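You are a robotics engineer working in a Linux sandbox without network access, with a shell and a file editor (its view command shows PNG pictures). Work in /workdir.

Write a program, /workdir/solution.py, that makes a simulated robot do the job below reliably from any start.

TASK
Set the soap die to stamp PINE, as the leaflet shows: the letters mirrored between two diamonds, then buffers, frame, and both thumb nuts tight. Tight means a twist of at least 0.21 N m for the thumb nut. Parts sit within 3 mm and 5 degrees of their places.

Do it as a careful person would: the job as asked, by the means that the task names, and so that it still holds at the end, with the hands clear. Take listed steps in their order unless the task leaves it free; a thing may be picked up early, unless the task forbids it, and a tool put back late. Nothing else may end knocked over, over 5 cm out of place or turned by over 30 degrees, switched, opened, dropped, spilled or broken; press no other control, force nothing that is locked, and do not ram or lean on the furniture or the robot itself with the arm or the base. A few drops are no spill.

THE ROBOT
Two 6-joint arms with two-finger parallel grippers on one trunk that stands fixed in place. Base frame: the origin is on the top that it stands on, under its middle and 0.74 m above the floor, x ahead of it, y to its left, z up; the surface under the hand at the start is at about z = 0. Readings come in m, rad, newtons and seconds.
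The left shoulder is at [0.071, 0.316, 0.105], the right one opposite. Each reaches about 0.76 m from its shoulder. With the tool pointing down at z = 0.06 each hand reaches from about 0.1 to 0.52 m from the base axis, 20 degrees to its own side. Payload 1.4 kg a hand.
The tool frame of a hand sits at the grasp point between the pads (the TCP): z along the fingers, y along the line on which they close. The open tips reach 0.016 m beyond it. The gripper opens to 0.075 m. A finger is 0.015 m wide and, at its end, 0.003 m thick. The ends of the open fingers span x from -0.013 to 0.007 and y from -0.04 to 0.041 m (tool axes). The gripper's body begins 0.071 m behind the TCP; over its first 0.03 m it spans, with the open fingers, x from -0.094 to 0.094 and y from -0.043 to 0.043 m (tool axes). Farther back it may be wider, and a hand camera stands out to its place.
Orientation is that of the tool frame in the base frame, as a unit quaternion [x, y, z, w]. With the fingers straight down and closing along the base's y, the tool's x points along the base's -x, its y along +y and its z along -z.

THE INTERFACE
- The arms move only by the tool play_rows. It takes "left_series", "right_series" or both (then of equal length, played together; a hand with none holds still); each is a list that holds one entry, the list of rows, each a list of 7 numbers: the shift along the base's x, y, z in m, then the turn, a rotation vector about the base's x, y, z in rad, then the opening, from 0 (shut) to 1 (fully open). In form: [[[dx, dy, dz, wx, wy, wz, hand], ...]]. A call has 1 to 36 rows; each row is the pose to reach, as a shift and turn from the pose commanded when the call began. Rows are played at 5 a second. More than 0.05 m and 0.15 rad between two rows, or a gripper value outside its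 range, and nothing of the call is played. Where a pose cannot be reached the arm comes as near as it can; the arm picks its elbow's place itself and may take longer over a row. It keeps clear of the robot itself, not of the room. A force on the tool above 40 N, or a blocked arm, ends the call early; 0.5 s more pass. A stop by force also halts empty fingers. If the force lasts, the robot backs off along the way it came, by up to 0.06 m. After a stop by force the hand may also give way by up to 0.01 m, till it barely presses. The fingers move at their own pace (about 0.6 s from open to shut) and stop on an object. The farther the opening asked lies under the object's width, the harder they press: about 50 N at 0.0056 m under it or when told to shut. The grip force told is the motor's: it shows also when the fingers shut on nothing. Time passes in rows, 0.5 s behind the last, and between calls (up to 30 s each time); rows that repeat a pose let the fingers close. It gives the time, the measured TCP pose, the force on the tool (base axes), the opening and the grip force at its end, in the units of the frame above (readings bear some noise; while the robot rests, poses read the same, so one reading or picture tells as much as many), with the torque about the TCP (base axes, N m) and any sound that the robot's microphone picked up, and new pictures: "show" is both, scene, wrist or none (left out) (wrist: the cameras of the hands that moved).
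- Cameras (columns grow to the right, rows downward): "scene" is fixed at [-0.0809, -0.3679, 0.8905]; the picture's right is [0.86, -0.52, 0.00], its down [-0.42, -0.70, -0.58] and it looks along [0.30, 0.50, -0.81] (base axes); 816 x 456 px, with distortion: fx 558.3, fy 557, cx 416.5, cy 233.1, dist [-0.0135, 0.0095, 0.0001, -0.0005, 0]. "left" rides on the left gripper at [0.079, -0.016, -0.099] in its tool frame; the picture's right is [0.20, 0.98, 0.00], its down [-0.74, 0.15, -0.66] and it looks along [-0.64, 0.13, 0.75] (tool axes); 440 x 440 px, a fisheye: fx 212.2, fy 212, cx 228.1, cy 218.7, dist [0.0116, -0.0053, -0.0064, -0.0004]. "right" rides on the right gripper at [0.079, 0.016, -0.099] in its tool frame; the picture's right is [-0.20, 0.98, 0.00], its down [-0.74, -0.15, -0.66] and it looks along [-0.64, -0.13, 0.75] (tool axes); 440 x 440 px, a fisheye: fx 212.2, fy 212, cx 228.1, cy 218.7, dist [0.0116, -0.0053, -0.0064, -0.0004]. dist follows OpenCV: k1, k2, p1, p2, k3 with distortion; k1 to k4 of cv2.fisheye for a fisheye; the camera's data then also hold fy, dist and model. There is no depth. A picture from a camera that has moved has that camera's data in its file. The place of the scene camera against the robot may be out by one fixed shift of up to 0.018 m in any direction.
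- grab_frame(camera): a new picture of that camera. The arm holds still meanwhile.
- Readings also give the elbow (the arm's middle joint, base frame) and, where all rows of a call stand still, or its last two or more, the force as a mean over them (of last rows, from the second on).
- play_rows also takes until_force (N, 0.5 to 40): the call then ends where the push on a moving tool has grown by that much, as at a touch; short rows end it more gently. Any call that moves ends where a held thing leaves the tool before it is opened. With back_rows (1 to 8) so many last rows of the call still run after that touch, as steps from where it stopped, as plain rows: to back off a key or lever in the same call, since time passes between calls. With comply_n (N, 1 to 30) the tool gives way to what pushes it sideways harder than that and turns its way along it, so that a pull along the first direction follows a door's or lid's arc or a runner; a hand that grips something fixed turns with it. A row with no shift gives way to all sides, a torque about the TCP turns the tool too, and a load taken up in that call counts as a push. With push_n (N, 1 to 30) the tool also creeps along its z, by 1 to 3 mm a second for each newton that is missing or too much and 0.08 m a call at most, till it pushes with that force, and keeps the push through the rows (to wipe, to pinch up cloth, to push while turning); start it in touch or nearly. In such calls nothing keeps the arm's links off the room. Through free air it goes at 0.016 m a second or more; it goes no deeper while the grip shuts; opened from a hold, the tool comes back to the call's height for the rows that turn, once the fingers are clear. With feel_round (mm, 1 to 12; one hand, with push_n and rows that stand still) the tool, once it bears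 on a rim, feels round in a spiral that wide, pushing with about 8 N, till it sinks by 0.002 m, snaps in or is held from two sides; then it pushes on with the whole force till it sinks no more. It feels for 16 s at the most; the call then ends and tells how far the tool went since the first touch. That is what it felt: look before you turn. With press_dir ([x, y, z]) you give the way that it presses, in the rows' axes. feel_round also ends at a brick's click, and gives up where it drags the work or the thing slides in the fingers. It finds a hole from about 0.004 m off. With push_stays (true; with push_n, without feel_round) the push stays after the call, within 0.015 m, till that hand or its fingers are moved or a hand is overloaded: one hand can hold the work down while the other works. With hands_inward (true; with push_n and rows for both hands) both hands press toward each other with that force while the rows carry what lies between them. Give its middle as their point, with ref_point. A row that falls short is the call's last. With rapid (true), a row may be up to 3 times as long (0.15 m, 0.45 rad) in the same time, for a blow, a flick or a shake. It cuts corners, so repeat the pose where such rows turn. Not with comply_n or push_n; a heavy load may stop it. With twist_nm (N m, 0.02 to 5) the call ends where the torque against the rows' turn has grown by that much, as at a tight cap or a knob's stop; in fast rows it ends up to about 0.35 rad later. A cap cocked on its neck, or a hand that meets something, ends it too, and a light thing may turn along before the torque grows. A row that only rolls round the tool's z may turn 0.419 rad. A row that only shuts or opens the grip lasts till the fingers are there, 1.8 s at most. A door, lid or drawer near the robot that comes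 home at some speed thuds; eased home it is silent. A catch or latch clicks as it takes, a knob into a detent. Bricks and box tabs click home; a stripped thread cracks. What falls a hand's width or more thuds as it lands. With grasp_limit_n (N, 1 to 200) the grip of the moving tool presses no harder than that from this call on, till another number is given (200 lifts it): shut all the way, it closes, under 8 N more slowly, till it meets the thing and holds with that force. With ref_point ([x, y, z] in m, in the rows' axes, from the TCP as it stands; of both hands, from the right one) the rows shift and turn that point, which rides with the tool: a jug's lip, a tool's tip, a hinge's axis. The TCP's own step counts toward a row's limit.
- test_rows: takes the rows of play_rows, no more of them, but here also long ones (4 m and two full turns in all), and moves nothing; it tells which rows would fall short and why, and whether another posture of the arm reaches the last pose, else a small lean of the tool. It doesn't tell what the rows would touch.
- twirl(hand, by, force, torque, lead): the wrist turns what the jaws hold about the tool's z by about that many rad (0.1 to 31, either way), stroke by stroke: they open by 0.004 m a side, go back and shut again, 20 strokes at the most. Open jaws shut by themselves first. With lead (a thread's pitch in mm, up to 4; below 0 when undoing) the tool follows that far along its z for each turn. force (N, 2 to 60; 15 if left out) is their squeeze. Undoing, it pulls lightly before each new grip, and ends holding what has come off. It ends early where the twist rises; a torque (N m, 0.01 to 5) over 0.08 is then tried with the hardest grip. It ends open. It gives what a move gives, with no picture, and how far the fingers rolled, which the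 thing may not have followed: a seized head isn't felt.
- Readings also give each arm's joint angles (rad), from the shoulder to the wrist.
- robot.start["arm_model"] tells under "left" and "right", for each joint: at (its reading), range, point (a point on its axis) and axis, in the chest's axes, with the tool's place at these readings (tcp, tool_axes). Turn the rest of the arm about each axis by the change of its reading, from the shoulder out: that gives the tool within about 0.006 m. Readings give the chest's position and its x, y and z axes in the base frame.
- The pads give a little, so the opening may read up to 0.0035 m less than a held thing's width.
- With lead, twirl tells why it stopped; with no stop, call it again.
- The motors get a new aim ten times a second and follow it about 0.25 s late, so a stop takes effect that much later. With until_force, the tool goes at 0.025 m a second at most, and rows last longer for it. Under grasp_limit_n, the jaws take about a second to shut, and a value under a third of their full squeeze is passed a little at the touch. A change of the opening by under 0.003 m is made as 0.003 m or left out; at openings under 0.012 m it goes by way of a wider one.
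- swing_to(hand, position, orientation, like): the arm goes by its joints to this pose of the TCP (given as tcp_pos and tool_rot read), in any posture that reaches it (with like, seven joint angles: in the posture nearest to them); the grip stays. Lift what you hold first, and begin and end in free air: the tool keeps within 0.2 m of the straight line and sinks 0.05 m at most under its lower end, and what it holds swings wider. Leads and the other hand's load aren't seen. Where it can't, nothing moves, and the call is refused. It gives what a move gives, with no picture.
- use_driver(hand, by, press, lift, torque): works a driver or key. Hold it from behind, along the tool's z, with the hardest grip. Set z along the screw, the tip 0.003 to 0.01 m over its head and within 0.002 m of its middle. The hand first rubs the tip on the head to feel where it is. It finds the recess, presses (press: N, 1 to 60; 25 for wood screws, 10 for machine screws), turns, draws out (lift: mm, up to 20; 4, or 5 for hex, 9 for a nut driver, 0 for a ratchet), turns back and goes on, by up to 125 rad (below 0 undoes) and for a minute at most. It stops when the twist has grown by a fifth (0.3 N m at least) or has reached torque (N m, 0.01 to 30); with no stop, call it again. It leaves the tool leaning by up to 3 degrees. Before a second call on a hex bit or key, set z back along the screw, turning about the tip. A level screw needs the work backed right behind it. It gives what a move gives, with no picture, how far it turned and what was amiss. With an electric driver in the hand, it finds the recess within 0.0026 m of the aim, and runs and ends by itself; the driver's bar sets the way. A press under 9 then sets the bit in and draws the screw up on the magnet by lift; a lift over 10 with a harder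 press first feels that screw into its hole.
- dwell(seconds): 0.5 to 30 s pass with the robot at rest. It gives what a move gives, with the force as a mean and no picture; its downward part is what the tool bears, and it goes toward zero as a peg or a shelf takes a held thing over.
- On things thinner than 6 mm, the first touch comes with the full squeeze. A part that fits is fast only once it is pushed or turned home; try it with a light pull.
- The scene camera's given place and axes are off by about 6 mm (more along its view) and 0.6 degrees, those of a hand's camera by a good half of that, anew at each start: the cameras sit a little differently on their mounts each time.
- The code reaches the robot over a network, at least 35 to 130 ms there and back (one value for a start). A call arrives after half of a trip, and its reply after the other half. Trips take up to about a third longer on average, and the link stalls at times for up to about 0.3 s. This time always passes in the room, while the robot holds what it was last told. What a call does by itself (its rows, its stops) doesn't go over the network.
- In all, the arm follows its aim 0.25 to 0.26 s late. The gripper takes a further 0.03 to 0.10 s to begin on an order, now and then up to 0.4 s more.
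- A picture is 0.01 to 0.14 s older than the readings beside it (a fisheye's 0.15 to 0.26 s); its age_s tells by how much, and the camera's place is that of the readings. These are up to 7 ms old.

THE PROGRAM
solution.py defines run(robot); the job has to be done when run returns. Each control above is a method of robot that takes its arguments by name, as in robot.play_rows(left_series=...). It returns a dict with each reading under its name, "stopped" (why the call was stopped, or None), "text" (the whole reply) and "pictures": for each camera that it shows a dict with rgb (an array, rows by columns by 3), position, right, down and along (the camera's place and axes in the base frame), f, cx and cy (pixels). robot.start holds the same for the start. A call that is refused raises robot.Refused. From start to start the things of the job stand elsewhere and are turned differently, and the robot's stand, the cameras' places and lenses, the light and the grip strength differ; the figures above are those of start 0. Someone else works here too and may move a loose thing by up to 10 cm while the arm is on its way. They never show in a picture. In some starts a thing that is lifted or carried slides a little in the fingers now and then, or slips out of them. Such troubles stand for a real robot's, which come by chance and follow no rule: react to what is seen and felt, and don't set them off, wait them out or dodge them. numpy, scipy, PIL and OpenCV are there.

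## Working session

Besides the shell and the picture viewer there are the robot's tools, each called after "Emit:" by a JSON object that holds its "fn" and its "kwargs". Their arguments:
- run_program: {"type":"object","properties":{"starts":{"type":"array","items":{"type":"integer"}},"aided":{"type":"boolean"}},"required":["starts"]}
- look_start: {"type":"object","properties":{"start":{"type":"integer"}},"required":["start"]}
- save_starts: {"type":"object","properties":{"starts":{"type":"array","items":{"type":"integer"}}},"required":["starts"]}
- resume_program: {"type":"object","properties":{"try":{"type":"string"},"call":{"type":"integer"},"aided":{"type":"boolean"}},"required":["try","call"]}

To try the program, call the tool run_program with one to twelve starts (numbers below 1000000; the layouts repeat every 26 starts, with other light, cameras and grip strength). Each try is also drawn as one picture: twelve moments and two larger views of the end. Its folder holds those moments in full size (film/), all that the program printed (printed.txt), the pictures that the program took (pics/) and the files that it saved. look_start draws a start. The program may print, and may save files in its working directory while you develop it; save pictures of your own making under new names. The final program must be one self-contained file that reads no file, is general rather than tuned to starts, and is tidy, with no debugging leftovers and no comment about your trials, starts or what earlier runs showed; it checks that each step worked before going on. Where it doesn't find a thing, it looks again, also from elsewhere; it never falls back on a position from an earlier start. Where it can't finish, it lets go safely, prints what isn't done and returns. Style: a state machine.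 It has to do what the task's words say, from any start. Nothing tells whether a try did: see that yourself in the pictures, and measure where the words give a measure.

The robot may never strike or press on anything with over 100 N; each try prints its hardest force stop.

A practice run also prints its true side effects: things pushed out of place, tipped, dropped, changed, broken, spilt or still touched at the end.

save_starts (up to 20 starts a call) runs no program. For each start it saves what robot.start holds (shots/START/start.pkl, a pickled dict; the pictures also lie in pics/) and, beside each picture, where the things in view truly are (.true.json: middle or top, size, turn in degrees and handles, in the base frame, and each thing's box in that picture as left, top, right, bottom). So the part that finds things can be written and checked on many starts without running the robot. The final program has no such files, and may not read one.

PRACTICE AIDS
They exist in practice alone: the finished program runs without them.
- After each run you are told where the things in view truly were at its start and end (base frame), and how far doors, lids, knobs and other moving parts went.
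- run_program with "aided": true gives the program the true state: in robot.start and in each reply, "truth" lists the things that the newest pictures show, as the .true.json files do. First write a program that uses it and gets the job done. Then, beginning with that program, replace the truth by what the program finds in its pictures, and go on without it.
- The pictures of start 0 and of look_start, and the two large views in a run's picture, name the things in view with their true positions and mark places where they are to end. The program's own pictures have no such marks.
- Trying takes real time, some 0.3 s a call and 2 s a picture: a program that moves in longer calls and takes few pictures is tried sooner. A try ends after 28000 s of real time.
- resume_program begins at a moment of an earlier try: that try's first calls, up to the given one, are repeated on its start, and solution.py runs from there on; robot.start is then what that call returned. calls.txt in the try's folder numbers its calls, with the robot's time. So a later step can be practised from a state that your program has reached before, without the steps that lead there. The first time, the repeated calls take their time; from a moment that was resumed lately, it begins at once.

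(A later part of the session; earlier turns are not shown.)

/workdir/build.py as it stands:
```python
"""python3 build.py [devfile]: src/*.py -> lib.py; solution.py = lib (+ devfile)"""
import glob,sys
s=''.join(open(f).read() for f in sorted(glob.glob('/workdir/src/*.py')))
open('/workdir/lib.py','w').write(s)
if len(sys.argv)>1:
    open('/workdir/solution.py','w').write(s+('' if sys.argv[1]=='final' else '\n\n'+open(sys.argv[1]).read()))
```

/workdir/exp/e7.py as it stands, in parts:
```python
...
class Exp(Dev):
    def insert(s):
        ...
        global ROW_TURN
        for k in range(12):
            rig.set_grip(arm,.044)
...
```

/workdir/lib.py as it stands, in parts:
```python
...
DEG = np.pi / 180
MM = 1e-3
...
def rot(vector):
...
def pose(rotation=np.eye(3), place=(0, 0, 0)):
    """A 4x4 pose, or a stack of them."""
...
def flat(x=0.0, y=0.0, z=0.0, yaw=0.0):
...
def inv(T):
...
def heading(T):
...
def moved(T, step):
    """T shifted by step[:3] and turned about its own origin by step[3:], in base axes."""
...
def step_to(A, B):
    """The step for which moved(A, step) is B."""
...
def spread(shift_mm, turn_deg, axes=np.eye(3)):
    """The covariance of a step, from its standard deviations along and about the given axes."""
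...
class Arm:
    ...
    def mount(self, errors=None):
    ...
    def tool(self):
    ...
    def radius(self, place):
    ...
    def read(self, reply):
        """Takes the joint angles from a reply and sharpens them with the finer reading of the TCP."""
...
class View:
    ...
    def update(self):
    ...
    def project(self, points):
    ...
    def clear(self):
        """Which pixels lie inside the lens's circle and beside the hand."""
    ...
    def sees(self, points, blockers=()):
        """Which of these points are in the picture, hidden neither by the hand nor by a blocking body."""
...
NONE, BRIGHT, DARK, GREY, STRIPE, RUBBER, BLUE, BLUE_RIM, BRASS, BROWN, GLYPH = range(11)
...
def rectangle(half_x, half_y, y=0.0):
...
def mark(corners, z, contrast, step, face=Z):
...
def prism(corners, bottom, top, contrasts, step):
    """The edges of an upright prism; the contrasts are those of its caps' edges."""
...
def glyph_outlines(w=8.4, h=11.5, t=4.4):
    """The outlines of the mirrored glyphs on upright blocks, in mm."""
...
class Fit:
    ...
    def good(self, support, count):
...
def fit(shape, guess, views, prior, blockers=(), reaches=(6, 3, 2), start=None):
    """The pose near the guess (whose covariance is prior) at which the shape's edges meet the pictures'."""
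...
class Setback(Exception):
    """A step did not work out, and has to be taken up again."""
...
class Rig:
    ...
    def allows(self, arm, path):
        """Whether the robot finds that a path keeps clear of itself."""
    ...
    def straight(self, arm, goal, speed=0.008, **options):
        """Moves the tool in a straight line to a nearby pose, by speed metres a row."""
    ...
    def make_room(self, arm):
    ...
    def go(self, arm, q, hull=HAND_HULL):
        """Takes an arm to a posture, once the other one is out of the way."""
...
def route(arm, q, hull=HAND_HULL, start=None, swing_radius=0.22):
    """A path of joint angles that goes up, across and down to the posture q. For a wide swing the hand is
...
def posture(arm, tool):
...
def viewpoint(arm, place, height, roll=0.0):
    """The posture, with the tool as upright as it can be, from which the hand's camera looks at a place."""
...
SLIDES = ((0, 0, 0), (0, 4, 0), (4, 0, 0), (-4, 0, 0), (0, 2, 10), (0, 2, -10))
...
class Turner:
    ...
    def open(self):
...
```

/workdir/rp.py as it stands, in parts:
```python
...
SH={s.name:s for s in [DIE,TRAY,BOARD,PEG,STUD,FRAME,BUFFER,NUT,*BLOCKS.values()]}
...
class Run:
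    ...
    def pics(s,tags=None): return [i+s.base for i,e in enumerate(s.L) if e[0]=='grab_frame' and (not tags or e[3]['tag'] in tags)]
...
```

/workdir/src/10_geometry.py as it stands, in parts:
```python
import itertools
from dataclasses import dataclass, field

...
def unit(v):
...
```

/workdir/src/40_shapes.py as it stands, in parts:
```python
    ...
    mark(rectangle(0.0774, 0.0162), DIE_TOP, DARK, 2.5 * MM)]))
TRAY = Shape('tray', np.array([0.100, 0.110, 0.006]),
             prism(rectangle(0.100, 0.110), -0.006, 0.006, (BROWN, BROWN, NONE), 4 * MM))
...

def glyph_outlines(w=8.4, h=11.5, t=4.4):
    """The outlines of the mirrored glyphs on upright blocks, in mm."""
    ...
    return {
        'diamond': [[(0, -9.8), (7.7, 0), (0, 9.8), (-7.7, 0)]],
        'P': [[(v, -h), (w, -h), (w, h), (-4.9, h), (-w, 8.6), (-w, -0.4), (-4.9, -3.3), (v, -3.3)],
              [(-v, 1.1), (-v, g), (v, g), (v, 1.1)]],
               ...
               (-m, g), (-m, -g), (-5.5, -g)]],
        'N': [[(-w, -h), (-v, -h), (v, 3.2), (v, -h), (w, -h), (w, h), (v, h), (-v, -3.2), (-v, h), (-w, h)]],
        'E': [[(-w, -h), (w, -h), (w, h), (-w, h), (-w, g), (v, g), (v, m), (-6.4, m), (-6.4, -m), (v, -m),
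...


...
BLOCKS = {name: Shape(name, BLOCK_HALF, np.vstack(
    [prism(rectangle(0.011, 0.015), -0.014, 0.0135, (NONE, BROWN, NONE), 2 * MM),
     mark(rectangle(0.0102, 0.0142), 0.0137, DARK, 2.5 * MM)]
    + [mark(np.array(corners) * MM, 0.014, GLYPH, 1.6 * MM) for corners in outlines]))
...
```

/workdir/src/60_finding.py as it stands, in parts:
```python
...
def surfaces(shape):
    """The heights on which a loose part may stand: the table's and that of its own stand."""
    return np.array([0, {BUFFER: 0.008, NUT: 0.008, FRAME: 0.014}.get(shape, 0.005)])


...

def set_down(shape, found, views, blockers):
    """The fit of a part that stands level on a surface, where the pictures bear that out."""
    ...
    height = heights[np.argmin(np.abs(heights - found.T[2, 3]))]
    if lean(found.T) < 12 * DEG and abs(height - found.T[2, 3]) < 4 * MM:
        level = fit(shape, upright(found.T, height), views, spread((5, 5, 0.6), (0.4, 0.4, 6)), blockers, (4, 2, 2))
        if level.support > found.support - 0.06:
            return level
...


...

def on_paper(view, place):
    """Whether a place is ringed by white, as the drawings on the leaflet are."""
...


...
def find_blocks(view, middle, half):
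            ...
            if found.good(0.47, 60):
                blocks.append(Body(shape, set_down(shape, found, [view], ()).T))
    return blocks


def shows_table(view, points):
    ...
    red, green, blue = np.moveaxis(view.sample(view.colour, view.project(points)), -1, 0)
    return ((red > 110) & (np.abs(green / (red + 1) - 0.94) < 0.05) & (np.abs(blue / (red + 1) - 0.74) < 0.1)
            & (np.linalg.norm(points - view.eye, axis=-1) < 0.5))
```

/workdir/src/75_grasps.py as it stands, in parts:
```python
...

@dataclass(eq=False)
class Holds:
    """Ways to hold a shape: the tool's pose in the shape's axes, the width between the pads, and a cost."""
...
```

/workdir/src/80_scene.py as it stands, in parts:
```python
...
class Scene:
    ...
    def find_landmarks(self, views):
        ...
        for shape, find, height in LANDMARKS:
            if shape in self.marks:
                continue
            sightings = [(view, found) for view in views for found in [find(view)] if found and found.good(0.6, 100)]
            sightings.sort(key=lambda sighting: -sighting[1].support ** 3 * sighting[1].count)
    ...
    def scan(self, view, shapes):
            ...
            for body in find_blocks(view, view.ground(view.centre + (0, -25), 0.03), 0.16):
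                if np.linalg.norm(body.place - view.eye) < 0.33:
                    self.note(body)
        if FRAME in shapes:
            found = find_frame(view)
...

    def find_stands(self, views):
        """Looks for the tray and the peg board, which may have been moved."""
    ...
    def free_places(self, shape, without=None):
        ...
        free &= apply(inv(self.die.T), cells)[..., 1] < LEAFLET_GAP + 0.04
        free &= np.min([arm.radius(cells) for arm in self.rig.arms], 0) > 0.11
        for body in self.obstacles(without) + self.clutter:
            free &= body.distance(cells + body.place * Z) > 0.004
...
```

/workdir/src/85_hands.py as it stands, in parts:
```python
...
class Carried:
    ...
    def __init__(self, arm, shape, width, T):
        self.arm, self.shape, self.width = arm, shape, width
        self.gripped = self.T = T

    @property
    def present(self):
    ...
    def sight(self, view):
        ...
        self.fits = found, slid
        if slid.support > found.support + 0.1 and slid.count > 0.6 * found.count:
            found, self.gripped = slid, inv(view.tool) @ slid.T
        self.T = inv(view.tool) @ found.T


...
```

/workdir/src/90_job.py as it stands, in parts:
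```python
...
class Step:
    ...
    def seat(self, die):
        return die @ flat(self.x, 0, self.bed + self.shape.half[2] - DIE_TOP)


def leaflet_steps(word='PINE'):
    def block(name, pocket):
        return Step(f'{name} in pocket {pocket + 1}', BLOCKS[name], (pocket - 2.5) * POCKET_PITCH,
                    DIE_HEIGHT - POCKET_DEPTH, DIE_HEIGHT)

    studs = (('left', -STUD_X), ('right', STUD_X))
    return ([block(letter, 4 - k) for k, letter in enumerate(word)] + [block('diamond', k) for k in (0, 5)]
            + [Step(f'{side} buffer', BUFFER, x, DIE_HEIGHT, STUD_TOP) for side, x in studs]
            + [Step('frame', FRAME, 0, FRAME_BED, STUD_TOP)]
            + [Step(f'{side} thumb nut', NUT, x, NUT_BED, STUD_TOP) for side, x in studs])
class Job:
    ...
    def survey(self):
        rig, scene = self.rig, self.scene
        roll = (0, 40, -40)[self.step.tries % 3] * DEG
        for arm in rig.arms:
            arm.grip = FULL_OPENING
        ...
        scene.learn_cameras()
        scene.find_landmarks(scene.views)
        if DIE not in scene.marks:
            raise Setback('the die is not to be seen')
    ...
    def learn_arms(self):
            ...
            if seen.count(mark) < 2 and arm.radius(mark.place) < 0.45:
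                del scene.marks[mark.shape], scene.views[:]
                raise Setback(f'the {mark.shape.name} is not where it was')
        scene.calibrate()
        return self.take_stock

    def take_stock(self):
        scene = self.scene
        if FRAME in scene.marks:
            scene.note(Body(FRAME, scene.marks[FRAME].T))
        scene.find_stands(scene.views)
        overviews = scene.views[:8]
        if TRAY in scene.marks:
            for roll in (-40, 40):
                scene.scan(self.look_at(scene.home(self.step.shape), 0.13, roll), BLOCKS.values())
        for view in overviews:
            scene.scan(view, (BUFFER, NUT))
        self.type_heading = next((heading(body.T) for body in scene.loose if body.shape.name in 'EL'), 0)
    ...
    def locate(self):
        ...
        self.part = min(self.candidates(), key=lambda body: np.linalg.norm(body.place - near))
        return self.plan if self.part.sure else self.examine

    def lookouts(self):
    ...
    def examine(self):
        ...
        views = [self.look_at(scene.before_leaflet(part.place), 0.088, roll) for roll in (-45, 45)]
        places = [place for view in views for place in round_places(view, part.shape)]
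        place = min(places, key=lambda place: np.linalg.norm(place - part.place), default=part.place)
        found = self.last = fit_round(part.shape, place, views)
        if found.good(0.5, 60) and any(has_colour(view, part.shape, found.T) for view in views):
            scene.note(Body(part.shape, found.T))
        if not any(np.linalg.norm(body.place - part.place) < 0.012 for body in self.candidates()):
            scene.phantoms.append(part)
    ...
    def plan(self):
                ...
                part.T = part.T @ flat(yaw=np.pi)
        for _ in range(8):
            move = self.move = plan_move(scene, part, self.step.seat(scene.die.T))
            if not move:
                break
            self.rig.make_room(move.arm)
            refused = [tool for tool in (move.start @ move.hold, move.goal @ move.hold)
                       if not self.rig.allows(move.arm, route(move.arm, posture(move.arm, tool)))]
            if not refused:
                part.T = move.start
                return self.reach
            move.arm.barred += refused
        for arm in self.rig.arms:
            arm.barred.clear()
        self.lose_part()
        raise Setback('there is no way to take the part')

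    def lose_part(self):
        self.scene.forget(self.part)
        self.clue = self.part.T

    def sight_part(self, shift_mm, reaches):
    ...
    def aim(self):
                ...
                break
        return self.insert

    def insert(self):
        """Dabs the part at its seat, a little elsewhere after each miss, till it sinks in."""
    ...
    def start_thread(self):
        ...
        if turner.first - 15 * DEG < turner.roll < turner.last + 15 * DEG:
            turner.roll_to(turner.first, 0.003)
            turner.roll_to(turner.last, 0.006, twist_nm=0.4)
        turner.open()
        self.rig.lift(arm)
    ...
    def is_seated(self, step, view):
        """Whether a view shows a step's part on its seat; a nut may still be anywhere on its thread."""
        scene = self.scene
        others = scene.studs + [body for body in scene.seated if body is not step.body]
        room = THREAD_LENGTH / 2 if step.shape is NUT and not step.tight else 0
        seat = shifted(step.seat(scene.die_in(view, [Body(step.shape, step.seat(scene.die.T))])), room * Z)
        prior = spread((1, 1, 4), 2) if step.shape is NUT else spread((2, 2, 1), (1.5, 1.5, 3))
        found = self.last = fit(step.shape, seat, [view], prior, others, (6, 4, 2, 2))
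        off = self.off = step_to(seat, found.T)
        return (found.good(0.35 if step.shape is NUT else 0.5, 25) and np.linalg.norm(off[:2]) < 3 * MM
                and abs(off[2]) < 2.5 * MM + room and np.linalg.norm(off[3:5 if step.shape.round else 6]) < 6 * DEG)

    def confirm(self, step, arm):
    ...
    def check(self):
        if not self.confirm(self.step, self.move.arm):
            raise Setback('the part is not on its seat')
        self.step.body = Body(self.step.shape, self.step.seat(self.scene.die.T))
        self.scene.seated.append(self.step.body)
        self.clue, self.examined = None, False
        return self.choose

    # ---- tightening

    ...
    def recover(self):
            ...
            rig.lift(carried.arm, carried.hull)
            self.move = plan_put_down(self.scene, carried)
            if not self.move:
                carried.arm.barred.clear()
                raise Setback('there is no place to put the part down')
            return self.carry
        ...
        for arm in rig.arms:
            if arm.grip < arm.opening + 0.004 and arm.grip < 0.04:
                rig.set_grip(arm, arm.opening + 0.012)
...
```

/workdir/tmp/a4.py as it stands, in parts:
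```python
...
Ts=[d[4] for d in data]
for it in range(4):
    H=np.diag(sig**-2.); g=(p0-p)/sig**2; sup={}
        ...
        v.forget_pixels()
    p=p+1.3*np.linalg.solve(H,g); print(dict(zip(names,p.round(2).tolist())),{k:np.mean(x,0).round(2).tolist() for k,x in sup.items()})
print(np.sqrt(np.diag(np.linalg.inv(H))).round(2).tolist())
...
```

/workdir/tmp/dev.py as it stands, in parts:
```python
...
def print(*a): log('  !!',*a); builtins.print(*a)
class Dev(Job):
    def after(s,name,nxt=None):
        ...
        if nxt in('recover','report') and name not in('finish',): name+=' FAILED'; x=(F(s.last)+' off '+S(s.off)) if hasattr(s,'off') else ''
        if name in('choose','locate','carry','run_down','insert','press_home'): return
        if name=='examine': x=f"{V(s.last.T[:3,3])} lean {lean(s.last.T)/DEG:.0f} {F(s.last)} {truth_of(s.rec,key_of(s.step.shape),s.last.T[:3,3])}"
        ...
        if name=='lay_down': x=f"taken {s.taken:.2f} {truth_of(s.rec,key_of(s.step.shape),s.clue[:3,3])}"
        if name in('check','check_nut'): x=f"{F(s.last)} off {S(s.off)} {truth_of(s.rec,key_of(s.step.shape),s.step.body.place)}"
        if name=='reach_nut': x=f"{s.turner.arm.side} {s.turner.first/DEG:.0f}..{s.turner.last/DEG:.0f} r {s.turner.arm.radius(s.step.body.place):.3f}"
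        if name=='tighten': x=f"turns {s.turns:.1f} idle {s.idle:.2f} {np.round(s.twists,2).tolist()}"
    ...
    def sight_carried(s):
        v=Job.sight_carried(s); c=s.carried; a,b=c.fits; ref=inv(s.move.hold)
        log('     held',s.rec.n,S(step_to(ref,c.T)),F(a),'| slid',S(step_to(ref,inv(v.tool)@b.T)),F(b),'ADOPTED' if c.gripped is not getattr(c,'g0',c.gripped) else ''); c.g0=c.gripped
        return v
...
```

View /workdir/tmp/s.png

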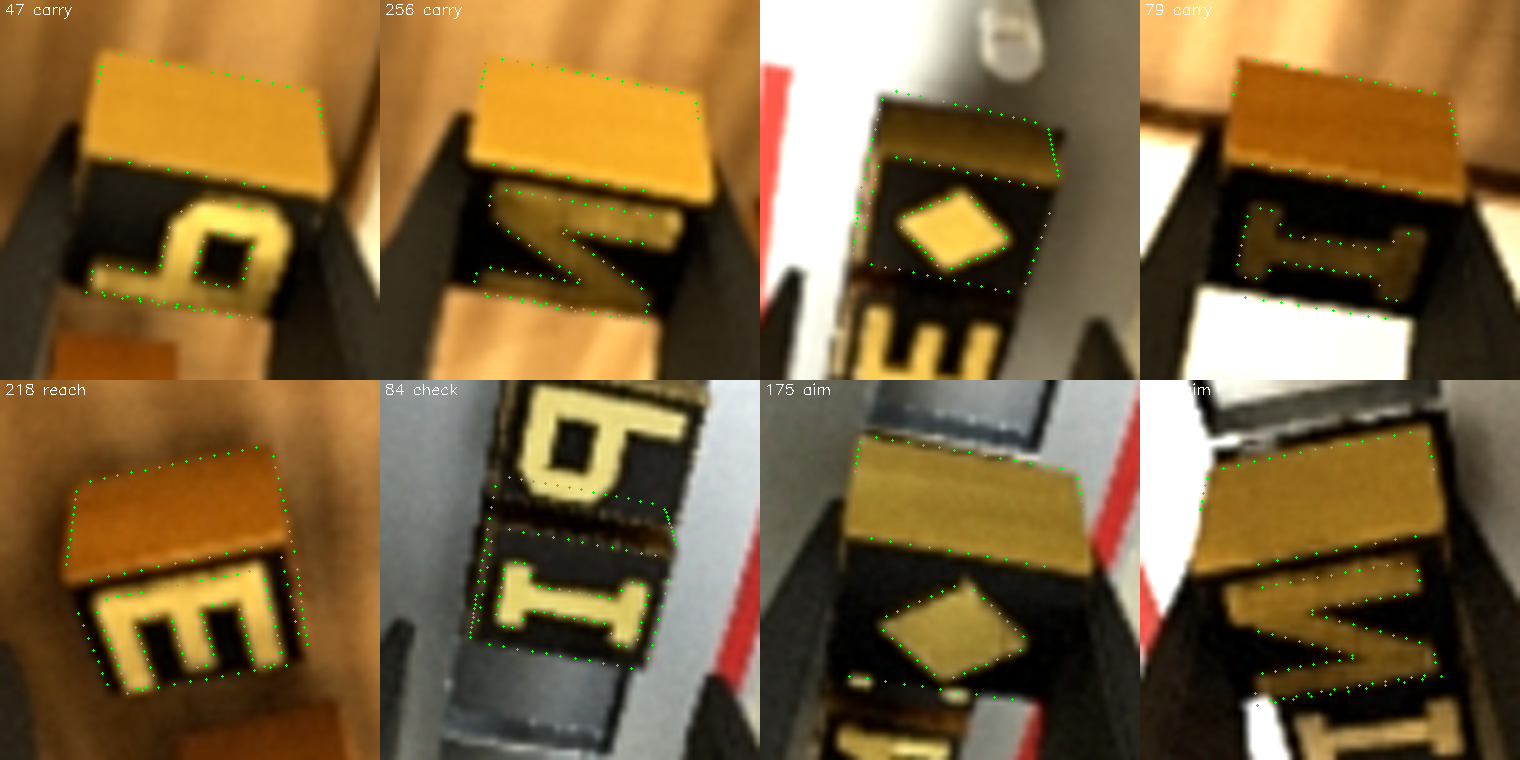

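```bash
cd /workdir; python3 - <<'EOF'
s=open('tmp/a4.py').read()
a=s.index("names="); b=s.index("Ts=")
s=s[:a]+'''names=['hx','hy','zb','zw','px','py','zp','zg','w','h','t','d1','d2','se','ea','nd','pb','pc','pd']
p=np.array([11,15,-13.5,9.5,10.2,14.2,10.5,13.5,8.4,11.5,4.2,7.7,9.8,5.5,6.4,3.2,3.3,4.9,2.9]); p0=p.copy(); sig=np.r_[.2,.2,1,2,1,1,2,2,np.ones(11)]
def gl(w,h,t,d1,d2,se,ea,nd,pb,pc,pd):
    v, g, m = w - t, h - t, t / 2
    o=glyph_outlines(w,h,t)
    o.update({'diamond': [[(0, -d2), (d1, 0), (0, d2), (-d1, 0)]],
        'P': [[(v, -h), (w, -h), (w, h), (-pc, h), (-w, h-pd), (-w, pd-pb), (-pc, -pb), (v, -pb)],[(-v, t-pb), (-v, g), (v, g), (v, t-pb)]],
        'I': [[(-se, -h), (se, -h), (se, -g), (m, -g), (m, g), (se, g), (se, h), (-se, h), (-se, g),(-m, g), (-m, -g), (-se, -g)]],
        'N': [[(-w, -h), (-v, -h), (v, nd), (v, -h), (w, -h), (w, h), (v, h), (-v, -nd), (-v, h), (-w, h)]],
        'E': [[(-w, -h), (w, -h), (w, h), (-w, h), (-w, g), (v, g), (v, m), (-ea, m), (-ea, -m), (v, -m),(v, -g), (-w, -g)]]}); return o
def model(p,name):
    hx,hy,zb,zw,px,py,zp,zg=p[:8]*MM
    E=[prism(rectangle(hx,hy),zb,zw,(NONE,BROWN,NONE),2.1*MM),prism(rectangle(px,py),zw,zp,(DARK,DARK,NONE),2.3*MM)]
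    E+=[mark(np.array(c)*MM,zg,GLYPH,1.63*MM) for c in gl(*p[8:])[name]]
    E=np.vstack(E); post=(np.abs(E[:,5])>.9)&(E[:,2]>zw)
    return E[~post]
'''+s[b:]
s=s.replace("range(4):","range(12):").replace("; print(dict(zip","\n    if it in(3,11): print(dict(zip")
open('tmp/a4.py','w').write(s)
EOF
./py tmp/a4.py
```

```text
{'hx': 11.07, 'hy': 14.77, 'zb': -11.11, 'zw': 12.62, 'px': 10.17, 'py': 14.25, 'zp': 12.89, 'zg': 15.0, 'w': 8.34, 'h': 11.33, 't': 4.21, 'd1': 7.5, 'd2': 9.76, 'se': 5.41, 'ea': 6.41, 'nd': 2.94, 'pb': 3.09, 'pc': 4.71, 'pd': 2.86} {'reach': [0.84, 0.01], 'grasp': [0.79, 0.11], 'carry': [0.8, -0.02], 'aim': [0.78, -0.0], 'check': [0.7, -0.08]}
{'hx': 11.05, 'hy': 14.75, 'zb': -10.9, 'zw': 12.82, 'px': 10.16, 'py': 14.23, 'zp': 13.05, 'zg': 15.17, 'w': 8.33, 'h': 11.32, 't': 4.2, 'd1': 7.49, 'd2': 9.75, 'se': 5.4, 'ea': 6.41, 'nd': 2.94, 'pb': 3.09, 'pc': 4.69, 'pd': 2.85} {'reach': [0.84, 0.01], 'grasp': [0.79, 0.11], 'carry': [0.8, -0.02], 'aim': [0.78, -0.0], 'check': [0.7, -0.08]}
[0.07, 0.05, 0.43, 0.36, 0.06, 0.04, 0.33, 0.33, 0.03, 0.04, 0.03, 0.07, 0.08, 0.06, 0.15, 0.1, 0.06, 0.39, 0.31]
```

View /workdir/tmp/s.png

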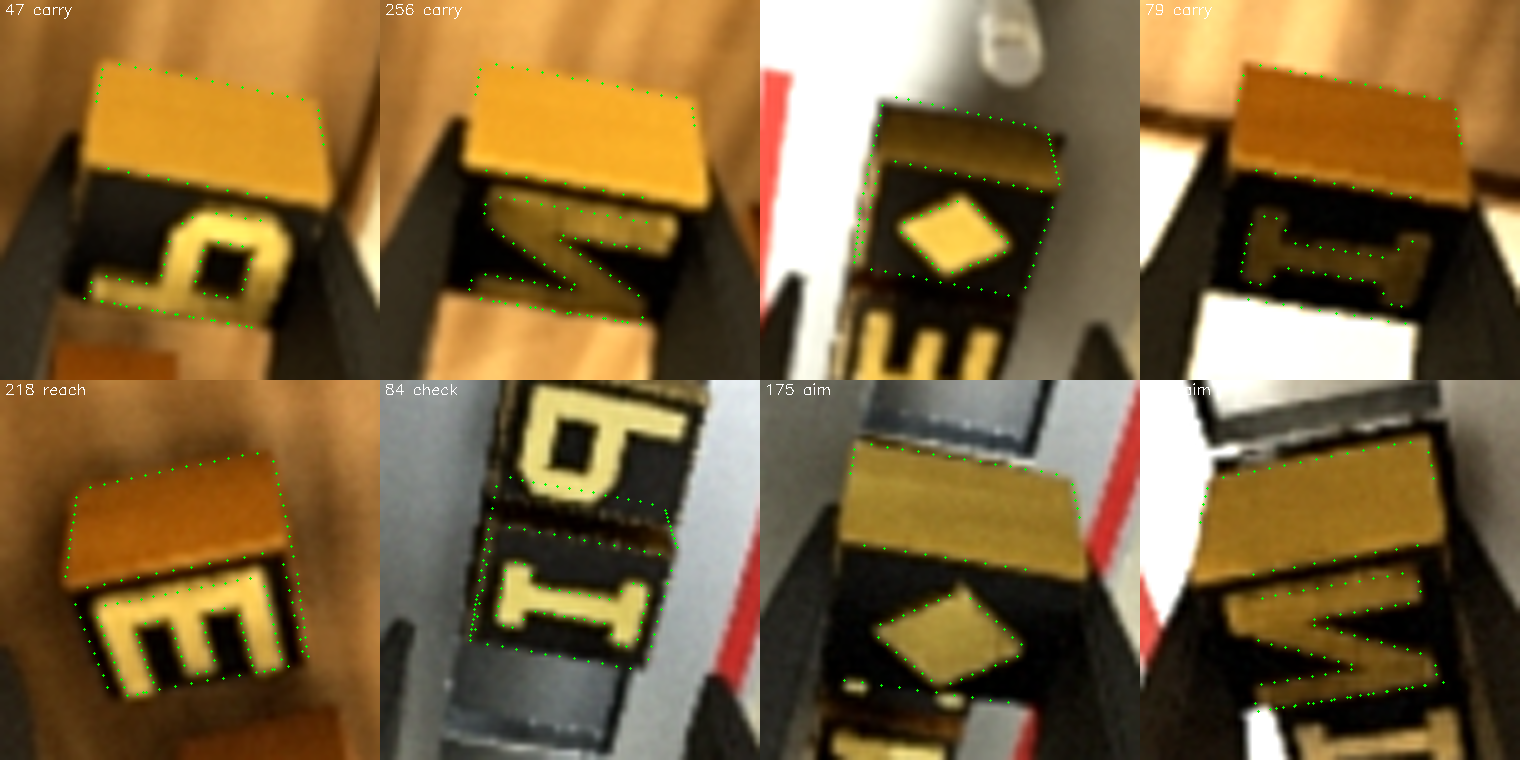

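```bash
cd /workdir; python3 - <<'EOF'
p='src/40_shapes.py'; s=open(p).read()
s=s.replace("w=8.4, h=11.5, t=4.4","w=8.4, h=11.45, t=4.25")
s=s.replace("[(0, -9.8), (7.7, 0), (0, 9.8), (-7.7, 0)]","[(0, -9.85), (7.55, 0), (0, 9.85), (-7.55, 0)]")
s=s.replace("(-4.9, h), (-w, 8.6), (-w, -0.4), (-4.9, -3.3), (v, -3.3)]","(-4.75, h), (-w, 8.55), (-w, -0.25), (-4.75, -3.1), (v, -3.1)]")
s=s.replace("(v, 3.2)","(v, 3)").replace("(-v, -3.2)","(-v, -3)")
s=s.replace("""prism(rectangle(0.011, 0.015), -0.014, 0.0135, (NONE, BROWN, NONE), 2 * MM),
     mark(rectangle(0.0102, 0.0142), 0.0137, DARK, 2.5 * MM)]""","""prism(rectangle(0.0111, 0.0149), -0.0124, 0.0116, (NONE, BROWN, NONE), 2 * MM),
     mark(rectangle(0.0103, 0.0144), 0.0117, DARK, 2.5 * MM)]""")
open(p,'w').write(s)
EOF
python3 build.py
cat > tmp/a5.py <<'EOF'
from rp import *
import sys
rows=[]
for run in sys.argv[1:]:
    r=Run(run); ref=None
    for c in r.pics(('grasp','carry','aim','lay_down','insert')):
        v=r.view(c); tag=r.tag(c)
        B=[t for t in v.T if any(k in t['name'] for k in('type block','nut','buffer','die frame'))]
        if not B: continue
        t=min(B,key=lambda t:np.linalg.norm((np.array(t['centre'])-v.tool[:3,3]+[0,0,.008])))
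        if np.linalg.norm((np.array(t['centre'])-v.tool[:3,3]))>.035: continue
        name='diamond' if 'diamond' in t['name'] else t['name'].split()[1].upper() if 'letter' in t['name'] else 'frame' if 'frame' in t['name'] else 'buffer' if 'buffer' in t['name'] else 'thumb nut'; sh=SH[name]
        ax=v.tool[:3,:3]
        if tag=='grasp':
            yaw=heading(v.tool) if sh.round else t['yaw']*DEG
            f=fit(sh,flat(*v.tool[:2,3],t['centre'][2]-(.0005 if sh is NUT else 0),yaw),[v],spread((6,6,.3),(.3,.3,4)),(),(9,6,3,2,2)); T=inv(v.tool)@f.T
            st=step_to(T,T); R=T[:3,:3]; yy=np.argmax(np.abs(R[1])); R=rot(np.cross(R[:,yy]*np.sign(R[1,yy]),Y))@R; ref=pose(R,T[:3,3]*[1,0,1]); g0=c; z0=t['centre'][2]-v.tool[2,3]; continue
        if ref is None: continue
        guess=v.tool@ref
        firm=fit(sh,guess,[v],spread((.8,.4,.5),(.6,1.2,.6),ax),(),(4,2,2))
        slid=max((fit(sh,guess,[v],spread((5,.4,5),(.6,10,.6),ax),(),(7,4,2,2),moved(guess,np.r_[ax@(x*MM,0,z*MM),ax[:,1]*turn*DEG])) for x,z,turn in SLIDES),key=lambda f:f.support)
        a,b=[(step_to(ref,inv(v.tool)@f.T)*[1e3,1e3,1e3,1/DEG,1/DEG,1/DEG])[[0,2,4]] for f in(firm,slid)]
        rows.append((run,'block' if sh in BLOCKS.values() else name,g0,c,np.r_[a,firm.support,b,slid.support-firm.support,(t['centre'][2]-v.tool[2,3]-z0)*1e3]))
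np.set_printoptions(precision=2)
print('firm x z rot sup | slid x z rot dsup | true dz')
for run in sys.argv[1:]:
  for k in('block','buffer','frame','thumb nut'):
    A=np.array([x[4] for x in rows if x[1]==k and x[0]==run])
    if len(A): print(run,k,len(A),'\n  mean',A.mean(0),'\n  std ',A.std(0),'max dsup',A[:,7].max().round(2),'true dz range',A[:,8].min().round(1),A[:,8].max().round(1))
EOF
./py tmp/a5.py 020_start0 020_start3 020_start5 020_start7
```

```text
firm x z rot sup | slid x z rot dsup | true dz
020_start0 block 164 
  mean [ 0.11 -0.11  0.11  0.73  1.46 -1.66  0.75  0.04  0.84] 
  std  [0.24 0.09 0.44 0.08 1.58 1.61 1.48 0.04 1.45] max dsup 0.25 true dz range -2.8 3.8
020_start3 block 44 
  mean [ 0.31  0.08 -0.26  0.72  0.14  0.27 -1.02  0.05 -0.51] 
  std  [0.52 0.21 0.74 0.11 1.38 1.61 2.09 0.09 1.21] max dsup 0.62 true dz range -4.8 1.7
020_start3 buffer 6 
  mean [ 0.14  0.16  0.01  0.84 -0.67  1.46 -0.87  0.04  0.27] 
  std  [0.07 0.02 0.08 0.06 0.23 0.26 1.42 0.01 0.41] max dsup 0.06 true dz range -0.5 0.8
020_start3 frame 5 
  mean [ 0.01 -0.48 -0.05  0.74 -0.01 -1.26 -0.25  0.02  1.42] 
  std  [0.03 0.21 0.11 0.05 0.03 0.14 0.05 0.01 0.86] max dsup 0.04 true dz range -0.3 2.0
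020_start3 thumb nut 6 
  mean [ 0.39  0.06 -0.01  0.52  0.54 -0.06 -6.41  0.02 -0.26] 
  std  [0.24 0.08 0.11 0.09 0.9  1.83 9.86 0.02 0.35] max dsup 0.05 true dz range -0.7 0.3
020_start5 block 21 
  mean [ 0.03 -0.1  -0.21  0.76  0.04 -0.5  -1.37  0.02  0.4 ] 
  std  [0.16 0.06 0.38 0.09 1.27 1.13 2.03 0.02 0.53] max dsup 0.08 true dz range -0.4 1.6
020_start5 buffer 6 
  mean [ 0.03 -0.09  0.05  0.91  0.73 -1.18  0.35  0.02  0.65] 
  std  [0.17 0.06 0.12 0.02 0.11 0.38 1.01 0.01 0.37] max dsup 0.05 true dz range 0.1 1.3
020_start7 block 45 
  mean [ 0.01 -0.21 -0.14  0.76  1.01 -1.59 -0.32  0.02  0.63] 
  std  [0.12 0.06 0.28 0.05 0.54 0.52 0.87 0.02 0.42] max dsup 0.1 true dz range -0.2 1.5
```

```bash
cd /workdir; cat >> tmp/a5.py <<'EOF'
print('---')
for x in rows:
    if x[4][7]>.11 or abs(x[4][8])>3: print(x[0][-6:],x[1],x[2],x[3],x[4])
EOF
./py tmp/a5.py 020_start0 020_start3 | sed -n '/---/,$p' | head -40; sed -n '/^148 /,/^191 /p' runs/020_start3/log.txt | cut -c1-140
```

```text
---
start0 block 134 145 [ 0.29 -0.07  0.69  0.57  2.46 -2.33  2.46  0.15 -0.97]
start0 block 253 289 [ 0.09 -0.21 -0.33  0.6   3.35 -3.86  1.24  0.13  0.44]
start0 block 253 322 [ 0.02 -0.18 -0.52  0.61  3.31 -3.82  1.23  0.12  0.05]
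start0 block 253 355 [ 0.23 -0.15  0.35  0.78  1.3  -1.62  0.15  0.03  3.76]
start0 block 444 492 [ 0.15 -0.21  0.12  0.73  3.78 -4.24  2.14  0.15  1.62]
start0 block 510 591 [ 0.26 -0.16  0.75  0.95  1.14 -1.28  0.8   0.01  3.37]
start0 block 811 814 [ 0.43 -0.25  0.42  0.73  2.42 -2.78  0.9   0.18 -0.15]
start0 block 811 816 [ 0.09 -0.14 -0.42  0.73  2.76 -3.03  1.33  0.02  3.42]
start0 block 811 843 [ 0.2  -0.17 -0.11  0.66  1.77 -2.19  0.14  0.04  3.39]
start0 block 811 873 [ 0.11 -0.19 -0.26  0.69  0.98 -1.52 -0.78  0.04  3.17]
start0 block 811 882 [ 0.19 -0.27  0.01  0.66  2.68 -3.47  0.52  0.25  1.21]
start0 block 894 897 [ 0.65 -0.22  0.37  0.73  2.37 -2.37  0.5   0.14 -0.17]
start0 block 894 969 [ 0.71 -0.21  0.38  0.66  2.31 -2.38  0.04  0.13  0.21]
start0 block 981 984 [ 0.55 -0.24  0.53  0.76  2.46 -2.59  0.77  0.14  0.3 ]
start0 block 981 1054 [ 0.37 -0.28  0.38  0.71  2.35 -2.78  0.51  0.17  0.49]
start0 block 1066 1069 [ 0.39 -0.3   0.52  0.74  2.22 -2.61  0.66  0.14  0.14]
start0 block 1066 1146 [ 0.34 -0.31  0.39  0.74  2.2  -2.7   0.46  0.16  0.21]
start0 block 1158 1161 [ 0.42 -0.3   0.37  0.7   2.2  -2.6   0.49  0.14 -0.14]
start0 block 1158 1233 [ 0.2  -0.34  0.38  0.68  2.18 -2.77  0.59  0.16  0.85]
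start3 block 269 276 [ 1.62  0.38 -0.64  0.55  3.2  -0.77  1.84  0.17 -2.08]
start3 block 269 300 [ 1.21  0.31  0.2   0.28 -0.19  4.99 -8.12  0.62 -4.78]
148 253s N in pock plan right final cost 1.0 lean -0 x 0 [160,-21,14]->[327,-229,26] j6 -33 -70
153 264s N in pock reach -0.4 -0.8 -0.5 -0.3 0.1 0.0 0.74/152 moved 1.5 5.0 -0.4 0.3 -0.5 -0.8
156 268s N in pock grasp held -1.5 0.0 -0.5 0.0 -0.5 0.0 0.68/152 open 0.0295 F 54.9
     held 157 -1.7 -0.1 -0.6 0.1 -1.8 -0.1 0.57/102 | slid 0.4 0.0 -3.9 0.0 -5.2 -0.2 0.66/100 
     held 159 -1.7 -0.1 -0.5 0.0 -2.2 -0.0 0.59/102 | slid 0.1 0.1 -3.6 -0.1 -5.6 -0.1 0.69/100 
     held 161 -1.1 -0.1 -3.4 0.3 -9.1 -0.1 0.53/103 | slid -1.1 -0.1 -3.4 0.3 -9.1 -0.1 0.71/99 ADOPTED
     held 163 -0.8 -0.1 -3.4 0.5 -8.2 -0.3 0.73/100 | slid -0.7 -0.1 -3.3 0.4 -7.6 -0.3 0.74/100 
163 276s N in pock aim miss -1.8 0.9 12.2 -0.5 0.4 -0.0
   dab -0.8 0.2 11.7 -0.1 0.1 -0.0 rim 8 Fz 7.7
     held 169 -0.4 -0.1 -3.2 0.4 -6.9 -0.3 0.72/100 | slid -0.2 -0.1 -2.7 0.4 -5.2 -0.4 0.77/101 
   dab 0.1 1.4 4.5 0.2 -0.0 0.2 rim 8 Fz 3.2
   dab 0.6 1.2 4.3 0.1 -0.3 -0.1 rim 8 Fz 5.0
   dab 0.6 1.1 4.2 0.0 -0.4 -0.0 rim 8 Fz 5.6
   dab 1.1 0.5 4.1 -0.0 -0.6 0.0 rim 8 Fz 5.8
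   dab 1.2 0.6 4.1 -0.1 -0.6 -0.2 rim 8 Fz 5.5
  !! N in pocket 3: the part does not go home
181 312s N in pock press_home FAILED 0.68/152 off -1.0 1.0 -0.1 0.3 -0.3 -0.3
182 314s N in pock recover 
     held 183 -0.4 -0.0 1.4 -0.3 2.3 0.1 0.58/100 | slid -0.4 -0.0 1.4 -0.3 2.3 0.1 0.70/102 ADOPTED
     held 185 -0.4 0.1 1.3 -0.3 2.1 -0.1 0.62/103 | slid 0.9 0.2 -0.9 -0.3 1.4 -0.1 0.63/101 
189 326s N in pock lay_down taken 0.00 [([236, -107, 14], -136.0, 0)]
191 326s N in pock plan right final cost 1.0 lean -0 x 0 [242,-100,14]->[327,-229,26] j6 0 -70
```

```bash
cd /workdir; python3 - <<'EOF'
def sub(p,pairs):
    s=open(p).read()
    for a,b in pairs:
        assert s.count(a)==1,(p,s.count(a),a)
        s=s.replace(a,b)
    open(p,'w').write(s)
sub('src/60_finding.py',[
('''    return ((red > 110) & (np.abs(green / (red + 1) - 0.94) < 0.05) & (np.abs(blue / (red + 1) - 0.74) < 0.1)
''','''    return ((red > 70) & (np.abs(green / (red + 1) - 0.93) < 0.07) & (np.abs(blue / (red + 1) - 0.7) < 0.17)
'''),
('''def on_paper(''','''def fit_leaning(shape, T, views, blockers=()):
    """A block or the frame near a pose, level or leaning a little."""
    tip = (8 if shape is FRAME else 22) * DEG
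    guesses = [T] + [moved(T, (0, 0, 0, *(tip * way), 0)) for way in circle(1, corners=8)]
    fits = [fit(shape, guess, views, spread(7, 10), blockers, (8, 5, 3, 2, 2)) for guess in guesses]
    return set_down(shape, max(fits, key=lambda found: found.support), views, blockers)


def on_paper('''),
('''                blocks.append(Body(shape, set_down(shape, found, [view], ()).T))
''','''                blocks.append(Body(shape, found.T, sure=False))
'''),
('''    if lean(found.T) < 12 * DEG and abs(height - found.T[2, 3]) < 4 * MM:
        level = fit(shape, upright(found.T, height), views, spread((5, 5, 0.6), (0.4, 0.4, 6)), blockers, (4, 2, 2))
        if''','''    if lean(found.T) < 12 * DEG and abs(height - found.T[2, 3]) < 4 * MM:
        level = fit_level(shape, found.T, height, views, blockers)
        if'''),
('''def set_down(''','''def fit_level(shape, T, height, views, blockers=()):
    return fit(shape, upright(T, height), views, spread((5, 5, 0.4), (0.4, 0.4, 6)), blockers, (5, 3, 2, 2))


def set_down('''),
])
sub('src/80_scene.py',[
('''            if shape in self.marks:
                continue
            sightings''','''            sightings'''),
('''                if np.linalg.norm(body.place - view.eye) < 0.33:
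                    self.note(body)
''','''                if np.linalg.norm(body.place - view.eye) < 0.33:
                    self.note(self.stood_in_tray(body, view))
'''),
('''    def find_stands(''','''    def stood_in_tray(self, block, view):
        """A block that is seen standing within the tray is on the tray's floor, which settles its pose."""
        tray = self.marks.get(TRAY)
        if tray and tray.distance(block.place * [1, 1, 0] + tray.place * Z) < 0:
            found = fit_level(block.shape, block.T, TRAY_FLOOR + BLOCK_HALF[2], [view])
            if found.good(0.55, 60):
                return Body(block.shape, found.T)
        return block

    def find_stands('''),
('''        free &= np.min([arm.radius(cells) for arm in self.rig.arms], 0) > 0.11
''','''        free &= np.min([np.linalg.norm(cells, axis=-1)] + [arm.radius(cells) for arm in self.rig.arms], 0) > 0.12
'''),
])
sub('src/60_finding.py',[("FRAME: 0.014}.get(shape, 0.005)])","FRAME: 0.014}.get(shape, TRAY_FLOOR)])")])
sub('src/40_shapes.py',[("TRAY = Shape(","TRAY_FLOOR = 0.005\nTRAY = Shape(")])
sub('src/85_hands.py',[
("        self.gripped = self.T = T\n","        self.gripped = self.T = T\n        self.slid = False\n"),
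('''        if slid.support > found.support + 0.1 and slid.count > 0.6 * found.count:
            found, self.gripped = slid, inv(view.tool) @ slid.T
        self.T = inv(view.tool) @ found.T
''','''        best = slid if slid.support > found.support + 0.08 and slid.count > 0.6 * found.count else found
        before, after = (view.project(apply(T, self.shape.edges[:, :3])) for T in (guess, best.T))
        self.shift = np.linalg.norm(after - before, axis=1).mean()
        if self.shift > 2:
            found, self.gripped, self.slid = best, inv(view.tool) @ best.T, True
        self.T = inv(view.tool) @ found.T

    def hangs_lower(self, depth):
        """Takes in a felt height: the part lies that much lower, on the line along which the camera sees it."""
        ray = self.T[:3, 3] - self.arm.mount()[:3, 3]
        self.gripped = self.T = shifted(self.T, ray * depth / -(self.arm.tool[2, :3] @ ray))
        self.slid = False
'''),
])
sub('src/90_job.py',[
('''        roll = (0, 40, -40)[self.step.tries % 3] * DEG
''','''        roll, known = (0, 40, -40)[self.step.tries % 3] * DEG, len(scene.views) if self.step.tries else 0
'''),
("        scene.find_landmarks(scene.views)\n","        scene.find_landmarks(scene.views[known:])\n"),
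('''                del scene.marks[mark.shape], scene.views[:]
                raise Setback(f'the {mark.shape.name} is not where it was')
        scene.calibrate()
        return self.take_stock
''','''                del scene.marks[mark.shape]
                raise Setback(f'the {mark.shape.name} is not where it was')
        return self.tie_arms

    def tie_arms(self):
        """The farther arm looks at the landmark that is handiest for both, so that they agree on places."""
        scene, arms = self.scene, self.rig.arms
        mark = min(scene.marks.values(), key=lambda mark: max(arm.radius(mark.place) for arm in arms))
        arm = max(arms, key=lambda arm: arm.radius(mark.place))
        place = scene.before_leaflet(mark.place)
        for height, roll in ((0.18, -35), (0.14, 35)):
            self.rig.go(arm, viewpoint(arm, place + 0.05 * unit(arm.foot - place), height, roll * DEG))
            scene.find_landmarks([scene.overview(arm)])
        scene.calibrate()
        return self.take_stock
'''),
('''        overviews = scene.views[:8]
        if TRAY''','''        if TRAY'''),
("        for view in overviews:\n","        for view in scene.views:\n"),
('''        return self.plan if self.part.sure else self.examine
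''','''        if not self.part.sure:
            return self.examine
        return self.accept if self.step.takes(self.part.T, self.scene.die.T) else self.plan
'''),
('''        return die @ flat(self.x, 0, self.bed + self.shape.half[2] - DIE_TOP)
''','''        return die @ flat(self.x, 0, self.bed + self.shape.half[2] - DIE_TOP)

    def takes(self, T, die):
        """Whether a part at this pose is on the seat; a loose nut may be anywhere on its thread."""
        off = step_to(self.seat(die), T)
        if self.shape.round:
            off[3:] = lean(T), 0, 0
        elif self.shape in BOTH_WAYS_UP:
            off[3:] = lean(T), 0, wrap(heading(T) - heading(die), np.pi)
        highest = 2.5 * MM + (THREAD_LENGTH if self.shape is NUT and not self.tight else 0)
        return np.linalg.norm(off[:2]) < 3 * MM and -3 * MM < off[2] < highest and np.linalg.norm(off[3:]) < 6 * DEG
'''),
('''        places = [place for view in views for place in round_places(view, part.shape)]
        place = min(places, key=lambda place: np.linalg.norm(place - part.place), default=part.place)
        found = self.last = fit_round(part.shape, place, views)
        if found.good(0.5, 60) and any(has_colour(view, part.shape, found.T) for view in views):
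            scene.note(Body(part.shape, found.T))
''','''        blockers = [body for body in scene.obstacles() if body.sure]
        if part.shape.round:
            places = [place for view in views for place in round_places(view, part.shape)]
            place = min(places, key=lambda place: np.linalg.norm(place - part.place), default=part.place)
            found = fit_round(part.shape, place, views, blockers)
        else:
            found = fit_leaning(part.shape, part.T, views, blockers)
        self.last = found
        if found.good(0.5, 60) and (not part.shape.round or any(has_colour(view, part.shape, found.T) for view in views)):
            scene.note(Body(part.shape, found.T))
'''),
('''        for _ in range(8):
            move = self.move = plan_move(scene, part, self.step.seat(scene.die.T))
            if not move:
                break
            self.rig.make_room(move.arm)
            refused = [tool for tool in (move.start @ move.hold, move.goal @ move.hold)
                       if not self.rig.allows(move.arm, route(move.arm, posture(move.arm, tool)))]
            if not refused:
                part.T = move.start
                return self.reach
            move.arm.barred += refused
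        for arm in self.rig.arms:
            arm.barred.clear()
        self.lose_part()
        raise Setback('there is no way to take the part')
''','''        self.move = self.allowed_move(lambda: plan_move(scene, part, self.step.seat(scene.die.T)))
        if not self.move:
            self.lose_part()
            raise Setback('there is no way to take the part')
        part.T = self.move.start
        return self.reach

    def allowed_move(self, planner):
        """The first of a planner's moves at whose ends the arm keeps clear of the robot itself."""
        for move in itertools.islice(iter(planner, None), 10):
            self.rig.make_room(move.arm)
            ends = [move.goal] if self.carried else [move.start, move.goal]
            refused = [end @ move.hold for end in ends
                       if not self.rig.allows(move.arm, route(move.arm, posture(move.arm, end @ move.hold)))]
            if not refused:
                return move
            move.arm.barred += refused
        for arm in self.rig.arms:
            arm.barred.clear()
'''),
('''            self.lose_part()
            raise Setback('the part is not where it was')
''','''            self.lose_part()
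            self.scene.weed(view)
            self.scene.find_stands([view])
            self.scene.scan(view, [part.shape])
            self.examined = True
            raise Setback('the part is not where it was')
'''),
('''                break
        return self.insert
''','''                break
        return self.feel_height if self.carried.slid else self.insert

    def feel_height(self):
        """Touches the part down beside its seat, which tells how far it has slid out of the fingers."""
        rig, arm, rim = self.rig, self.move.arm, self.step.rim
        beside = shifted(self.target, 0.006 * self.target[:3, 1])
        rig.straight(arm, shifted(beside, (rim + 0.006) * Z))
        rig.straight(arm, shifted(beside, (rim - 0.007) * Z), 0.003)
        self.felt = step_to(beside, arm.tool)[2] - rim
        self.carried.hangs_lower(self.felt)
        rig.straight(arm, shifted(arm.tool, 0.006 * Z))
        self.sight_seat()
        return self.insert
'''),
('''            turner.roll_to(turner.first, 0.003)
            turner.roll_to(turner.last, 0.006, twist_nm=0.4)
''','''            with contextlib.suppress(Stopped):
                turner.roll_to(turner.first, 0.003)
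                turner.roll_to(turner.last, 0.006, twist_nm=0.4)
'''),
('''        """Whether a view shows a step's part on its seat; a nut may still be anywhere on its thread."""
        scene = self.scene
        others = scene.studs + [body for body in scene.seated if body is not step.body]
        room = THREAD_LENGTH / 2 if step.shape is NUT and not step.tight else 0
        seat = shifted(step.seat(scene.die_in(view, [Body(step.shape, step.seat(scene.die.T))])), room * Z)
        prior = spread((1, 1, 4), 2) if step.shape is NUT else spread((2, 2, 1), (1.5, 1.5, 3))
        found = self.last = fit(step.shape, seat, [view], prior, others, (6, 4, 2, 2))
        off = self.off = step_to(seat, found.T)
        return (found.good(0.35 if step.shape is NUT else 0.5, 25) and np.linalg.norm(off[:2]) < 3 * MM
                and abs(off[2]) < 2.5 * MM + room and np.linalg.norm(off[3:5 if step.shape.round else 6]) < 6 * DEG)
''','''        """Whether a view shows a step's part on its seat."""
        scene = self.scene
        others = [scene.die] + scene.studs + [body for body in scene.seated if body is not step.body]
        die = scene.die_in(view, [Body(step.shape, step.seat(scene.die.T))])
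        guess = shifted(step.seat(die), (THREAD_LENGTH / 2 if step.shape is NUT and not step.tight else 0) * Z)
        prior = spread((1, 1, 4), 2) if step.shape is NUT else spread((2, 2, 1), (1.5, 1.5, 3))
        found = self.last = fit(step.shape, guess, [view], prior, others, (6, 4, 2, 2))
        self.off = step_to(step.seat(die), found.T)
        return found.good(0.45, 25) and step.takes(found.T, die)
'''),
('''            raise Setback('the part is not on its seat')
        self.step.body = Body(self.step.shape, self.step.seat(self.scene.die.T))
''','''            raise Setback('the part is not on its seat')
        return self.accept

    def accept(self):
        self.scene.forget(self.part)
        self.step.body = Body(self.step.shape, self.step.seat(self.scene.die.T))
'''),
('''            self.move = plan_put_down(self.scene, carried)
            if not self.move:
                carried.arm.barred.clear()
''','''            self.move = self.allowed_move(lambda: plan_put_down(self.scene, carried))
            if not self.move:
'''),
("            if arm.grip < arm.opening + 0.004 and arm.grip < 0.04:","            if arm.grip == 0:"),
])
sub('src/75_grasps.py',[("@dataclass\nclass Move:","@dataclass(eq=False)\nclass Move:")])
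sub('src/10_geometry.py',[("import itertools\nfrom dataclasses import dataclass, field","import contextlib\nimport itertools\nfrom dataclasses import dataclass")])
sub('exp/dev.py',[
("'ADOPTED' if c.gripped is not getattr(c,'g0',c.gripped) else ''); c.g0=c.gripped","'px %.1f'%c.shift,'ADOPTED' if c.shift>2 else '',rel_truth(s,c))"),
("class Dev(Job):","""def rel_truth(s,c):
    t=truth_of(s.rec,key_of(c.shape),c.body.place)
    return 'tz %.0f tilt %s'%(t[0][0][2]-c.body.place[2]*1e3,t[0][2]) if t else ''
class Dev(Job):"""),
("'insert','press_home'): return","'insert','press_home','accept','survey','learn_arms'): return\n        if name=='feel_height': x='%.1f'%(s.felt*1e3)"),
("s.step.body.place)}\"\n        if name=='reach_nut'","s.step.seat(s.scene.die.T)[:3,3])}\"\n        if name=='reach_nut'"),
])
EOF
./mk.sh exp/dev.py; cat > tmp/a6.py <<'EOF'
from rp import *
for run,c in (('020_start0',333),('020_start3',131),('020_start3',137),('020_start7',205),('020_start7',211)):
    r=Run(run); v=r.view(c); g=np.c_[v.tool[:2,3]+.035*np.mgrid[-1:1:15j,-1:1:15j].reshape(2,-1).T,np.zeros(225)]
    print(run,c,np.mean(v.sees(g,[Body(BLOCKS['N'],v.tool@flat(z=.014))])&~shows_table(v,g)).round(2))
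EOF
./py tmp/a6.py
```

```text
020_start0 333 0.0
020_start3 131 0.02
020_start3 137 0.0
020_start7 205 0.0
020_start7 211 0.0
```

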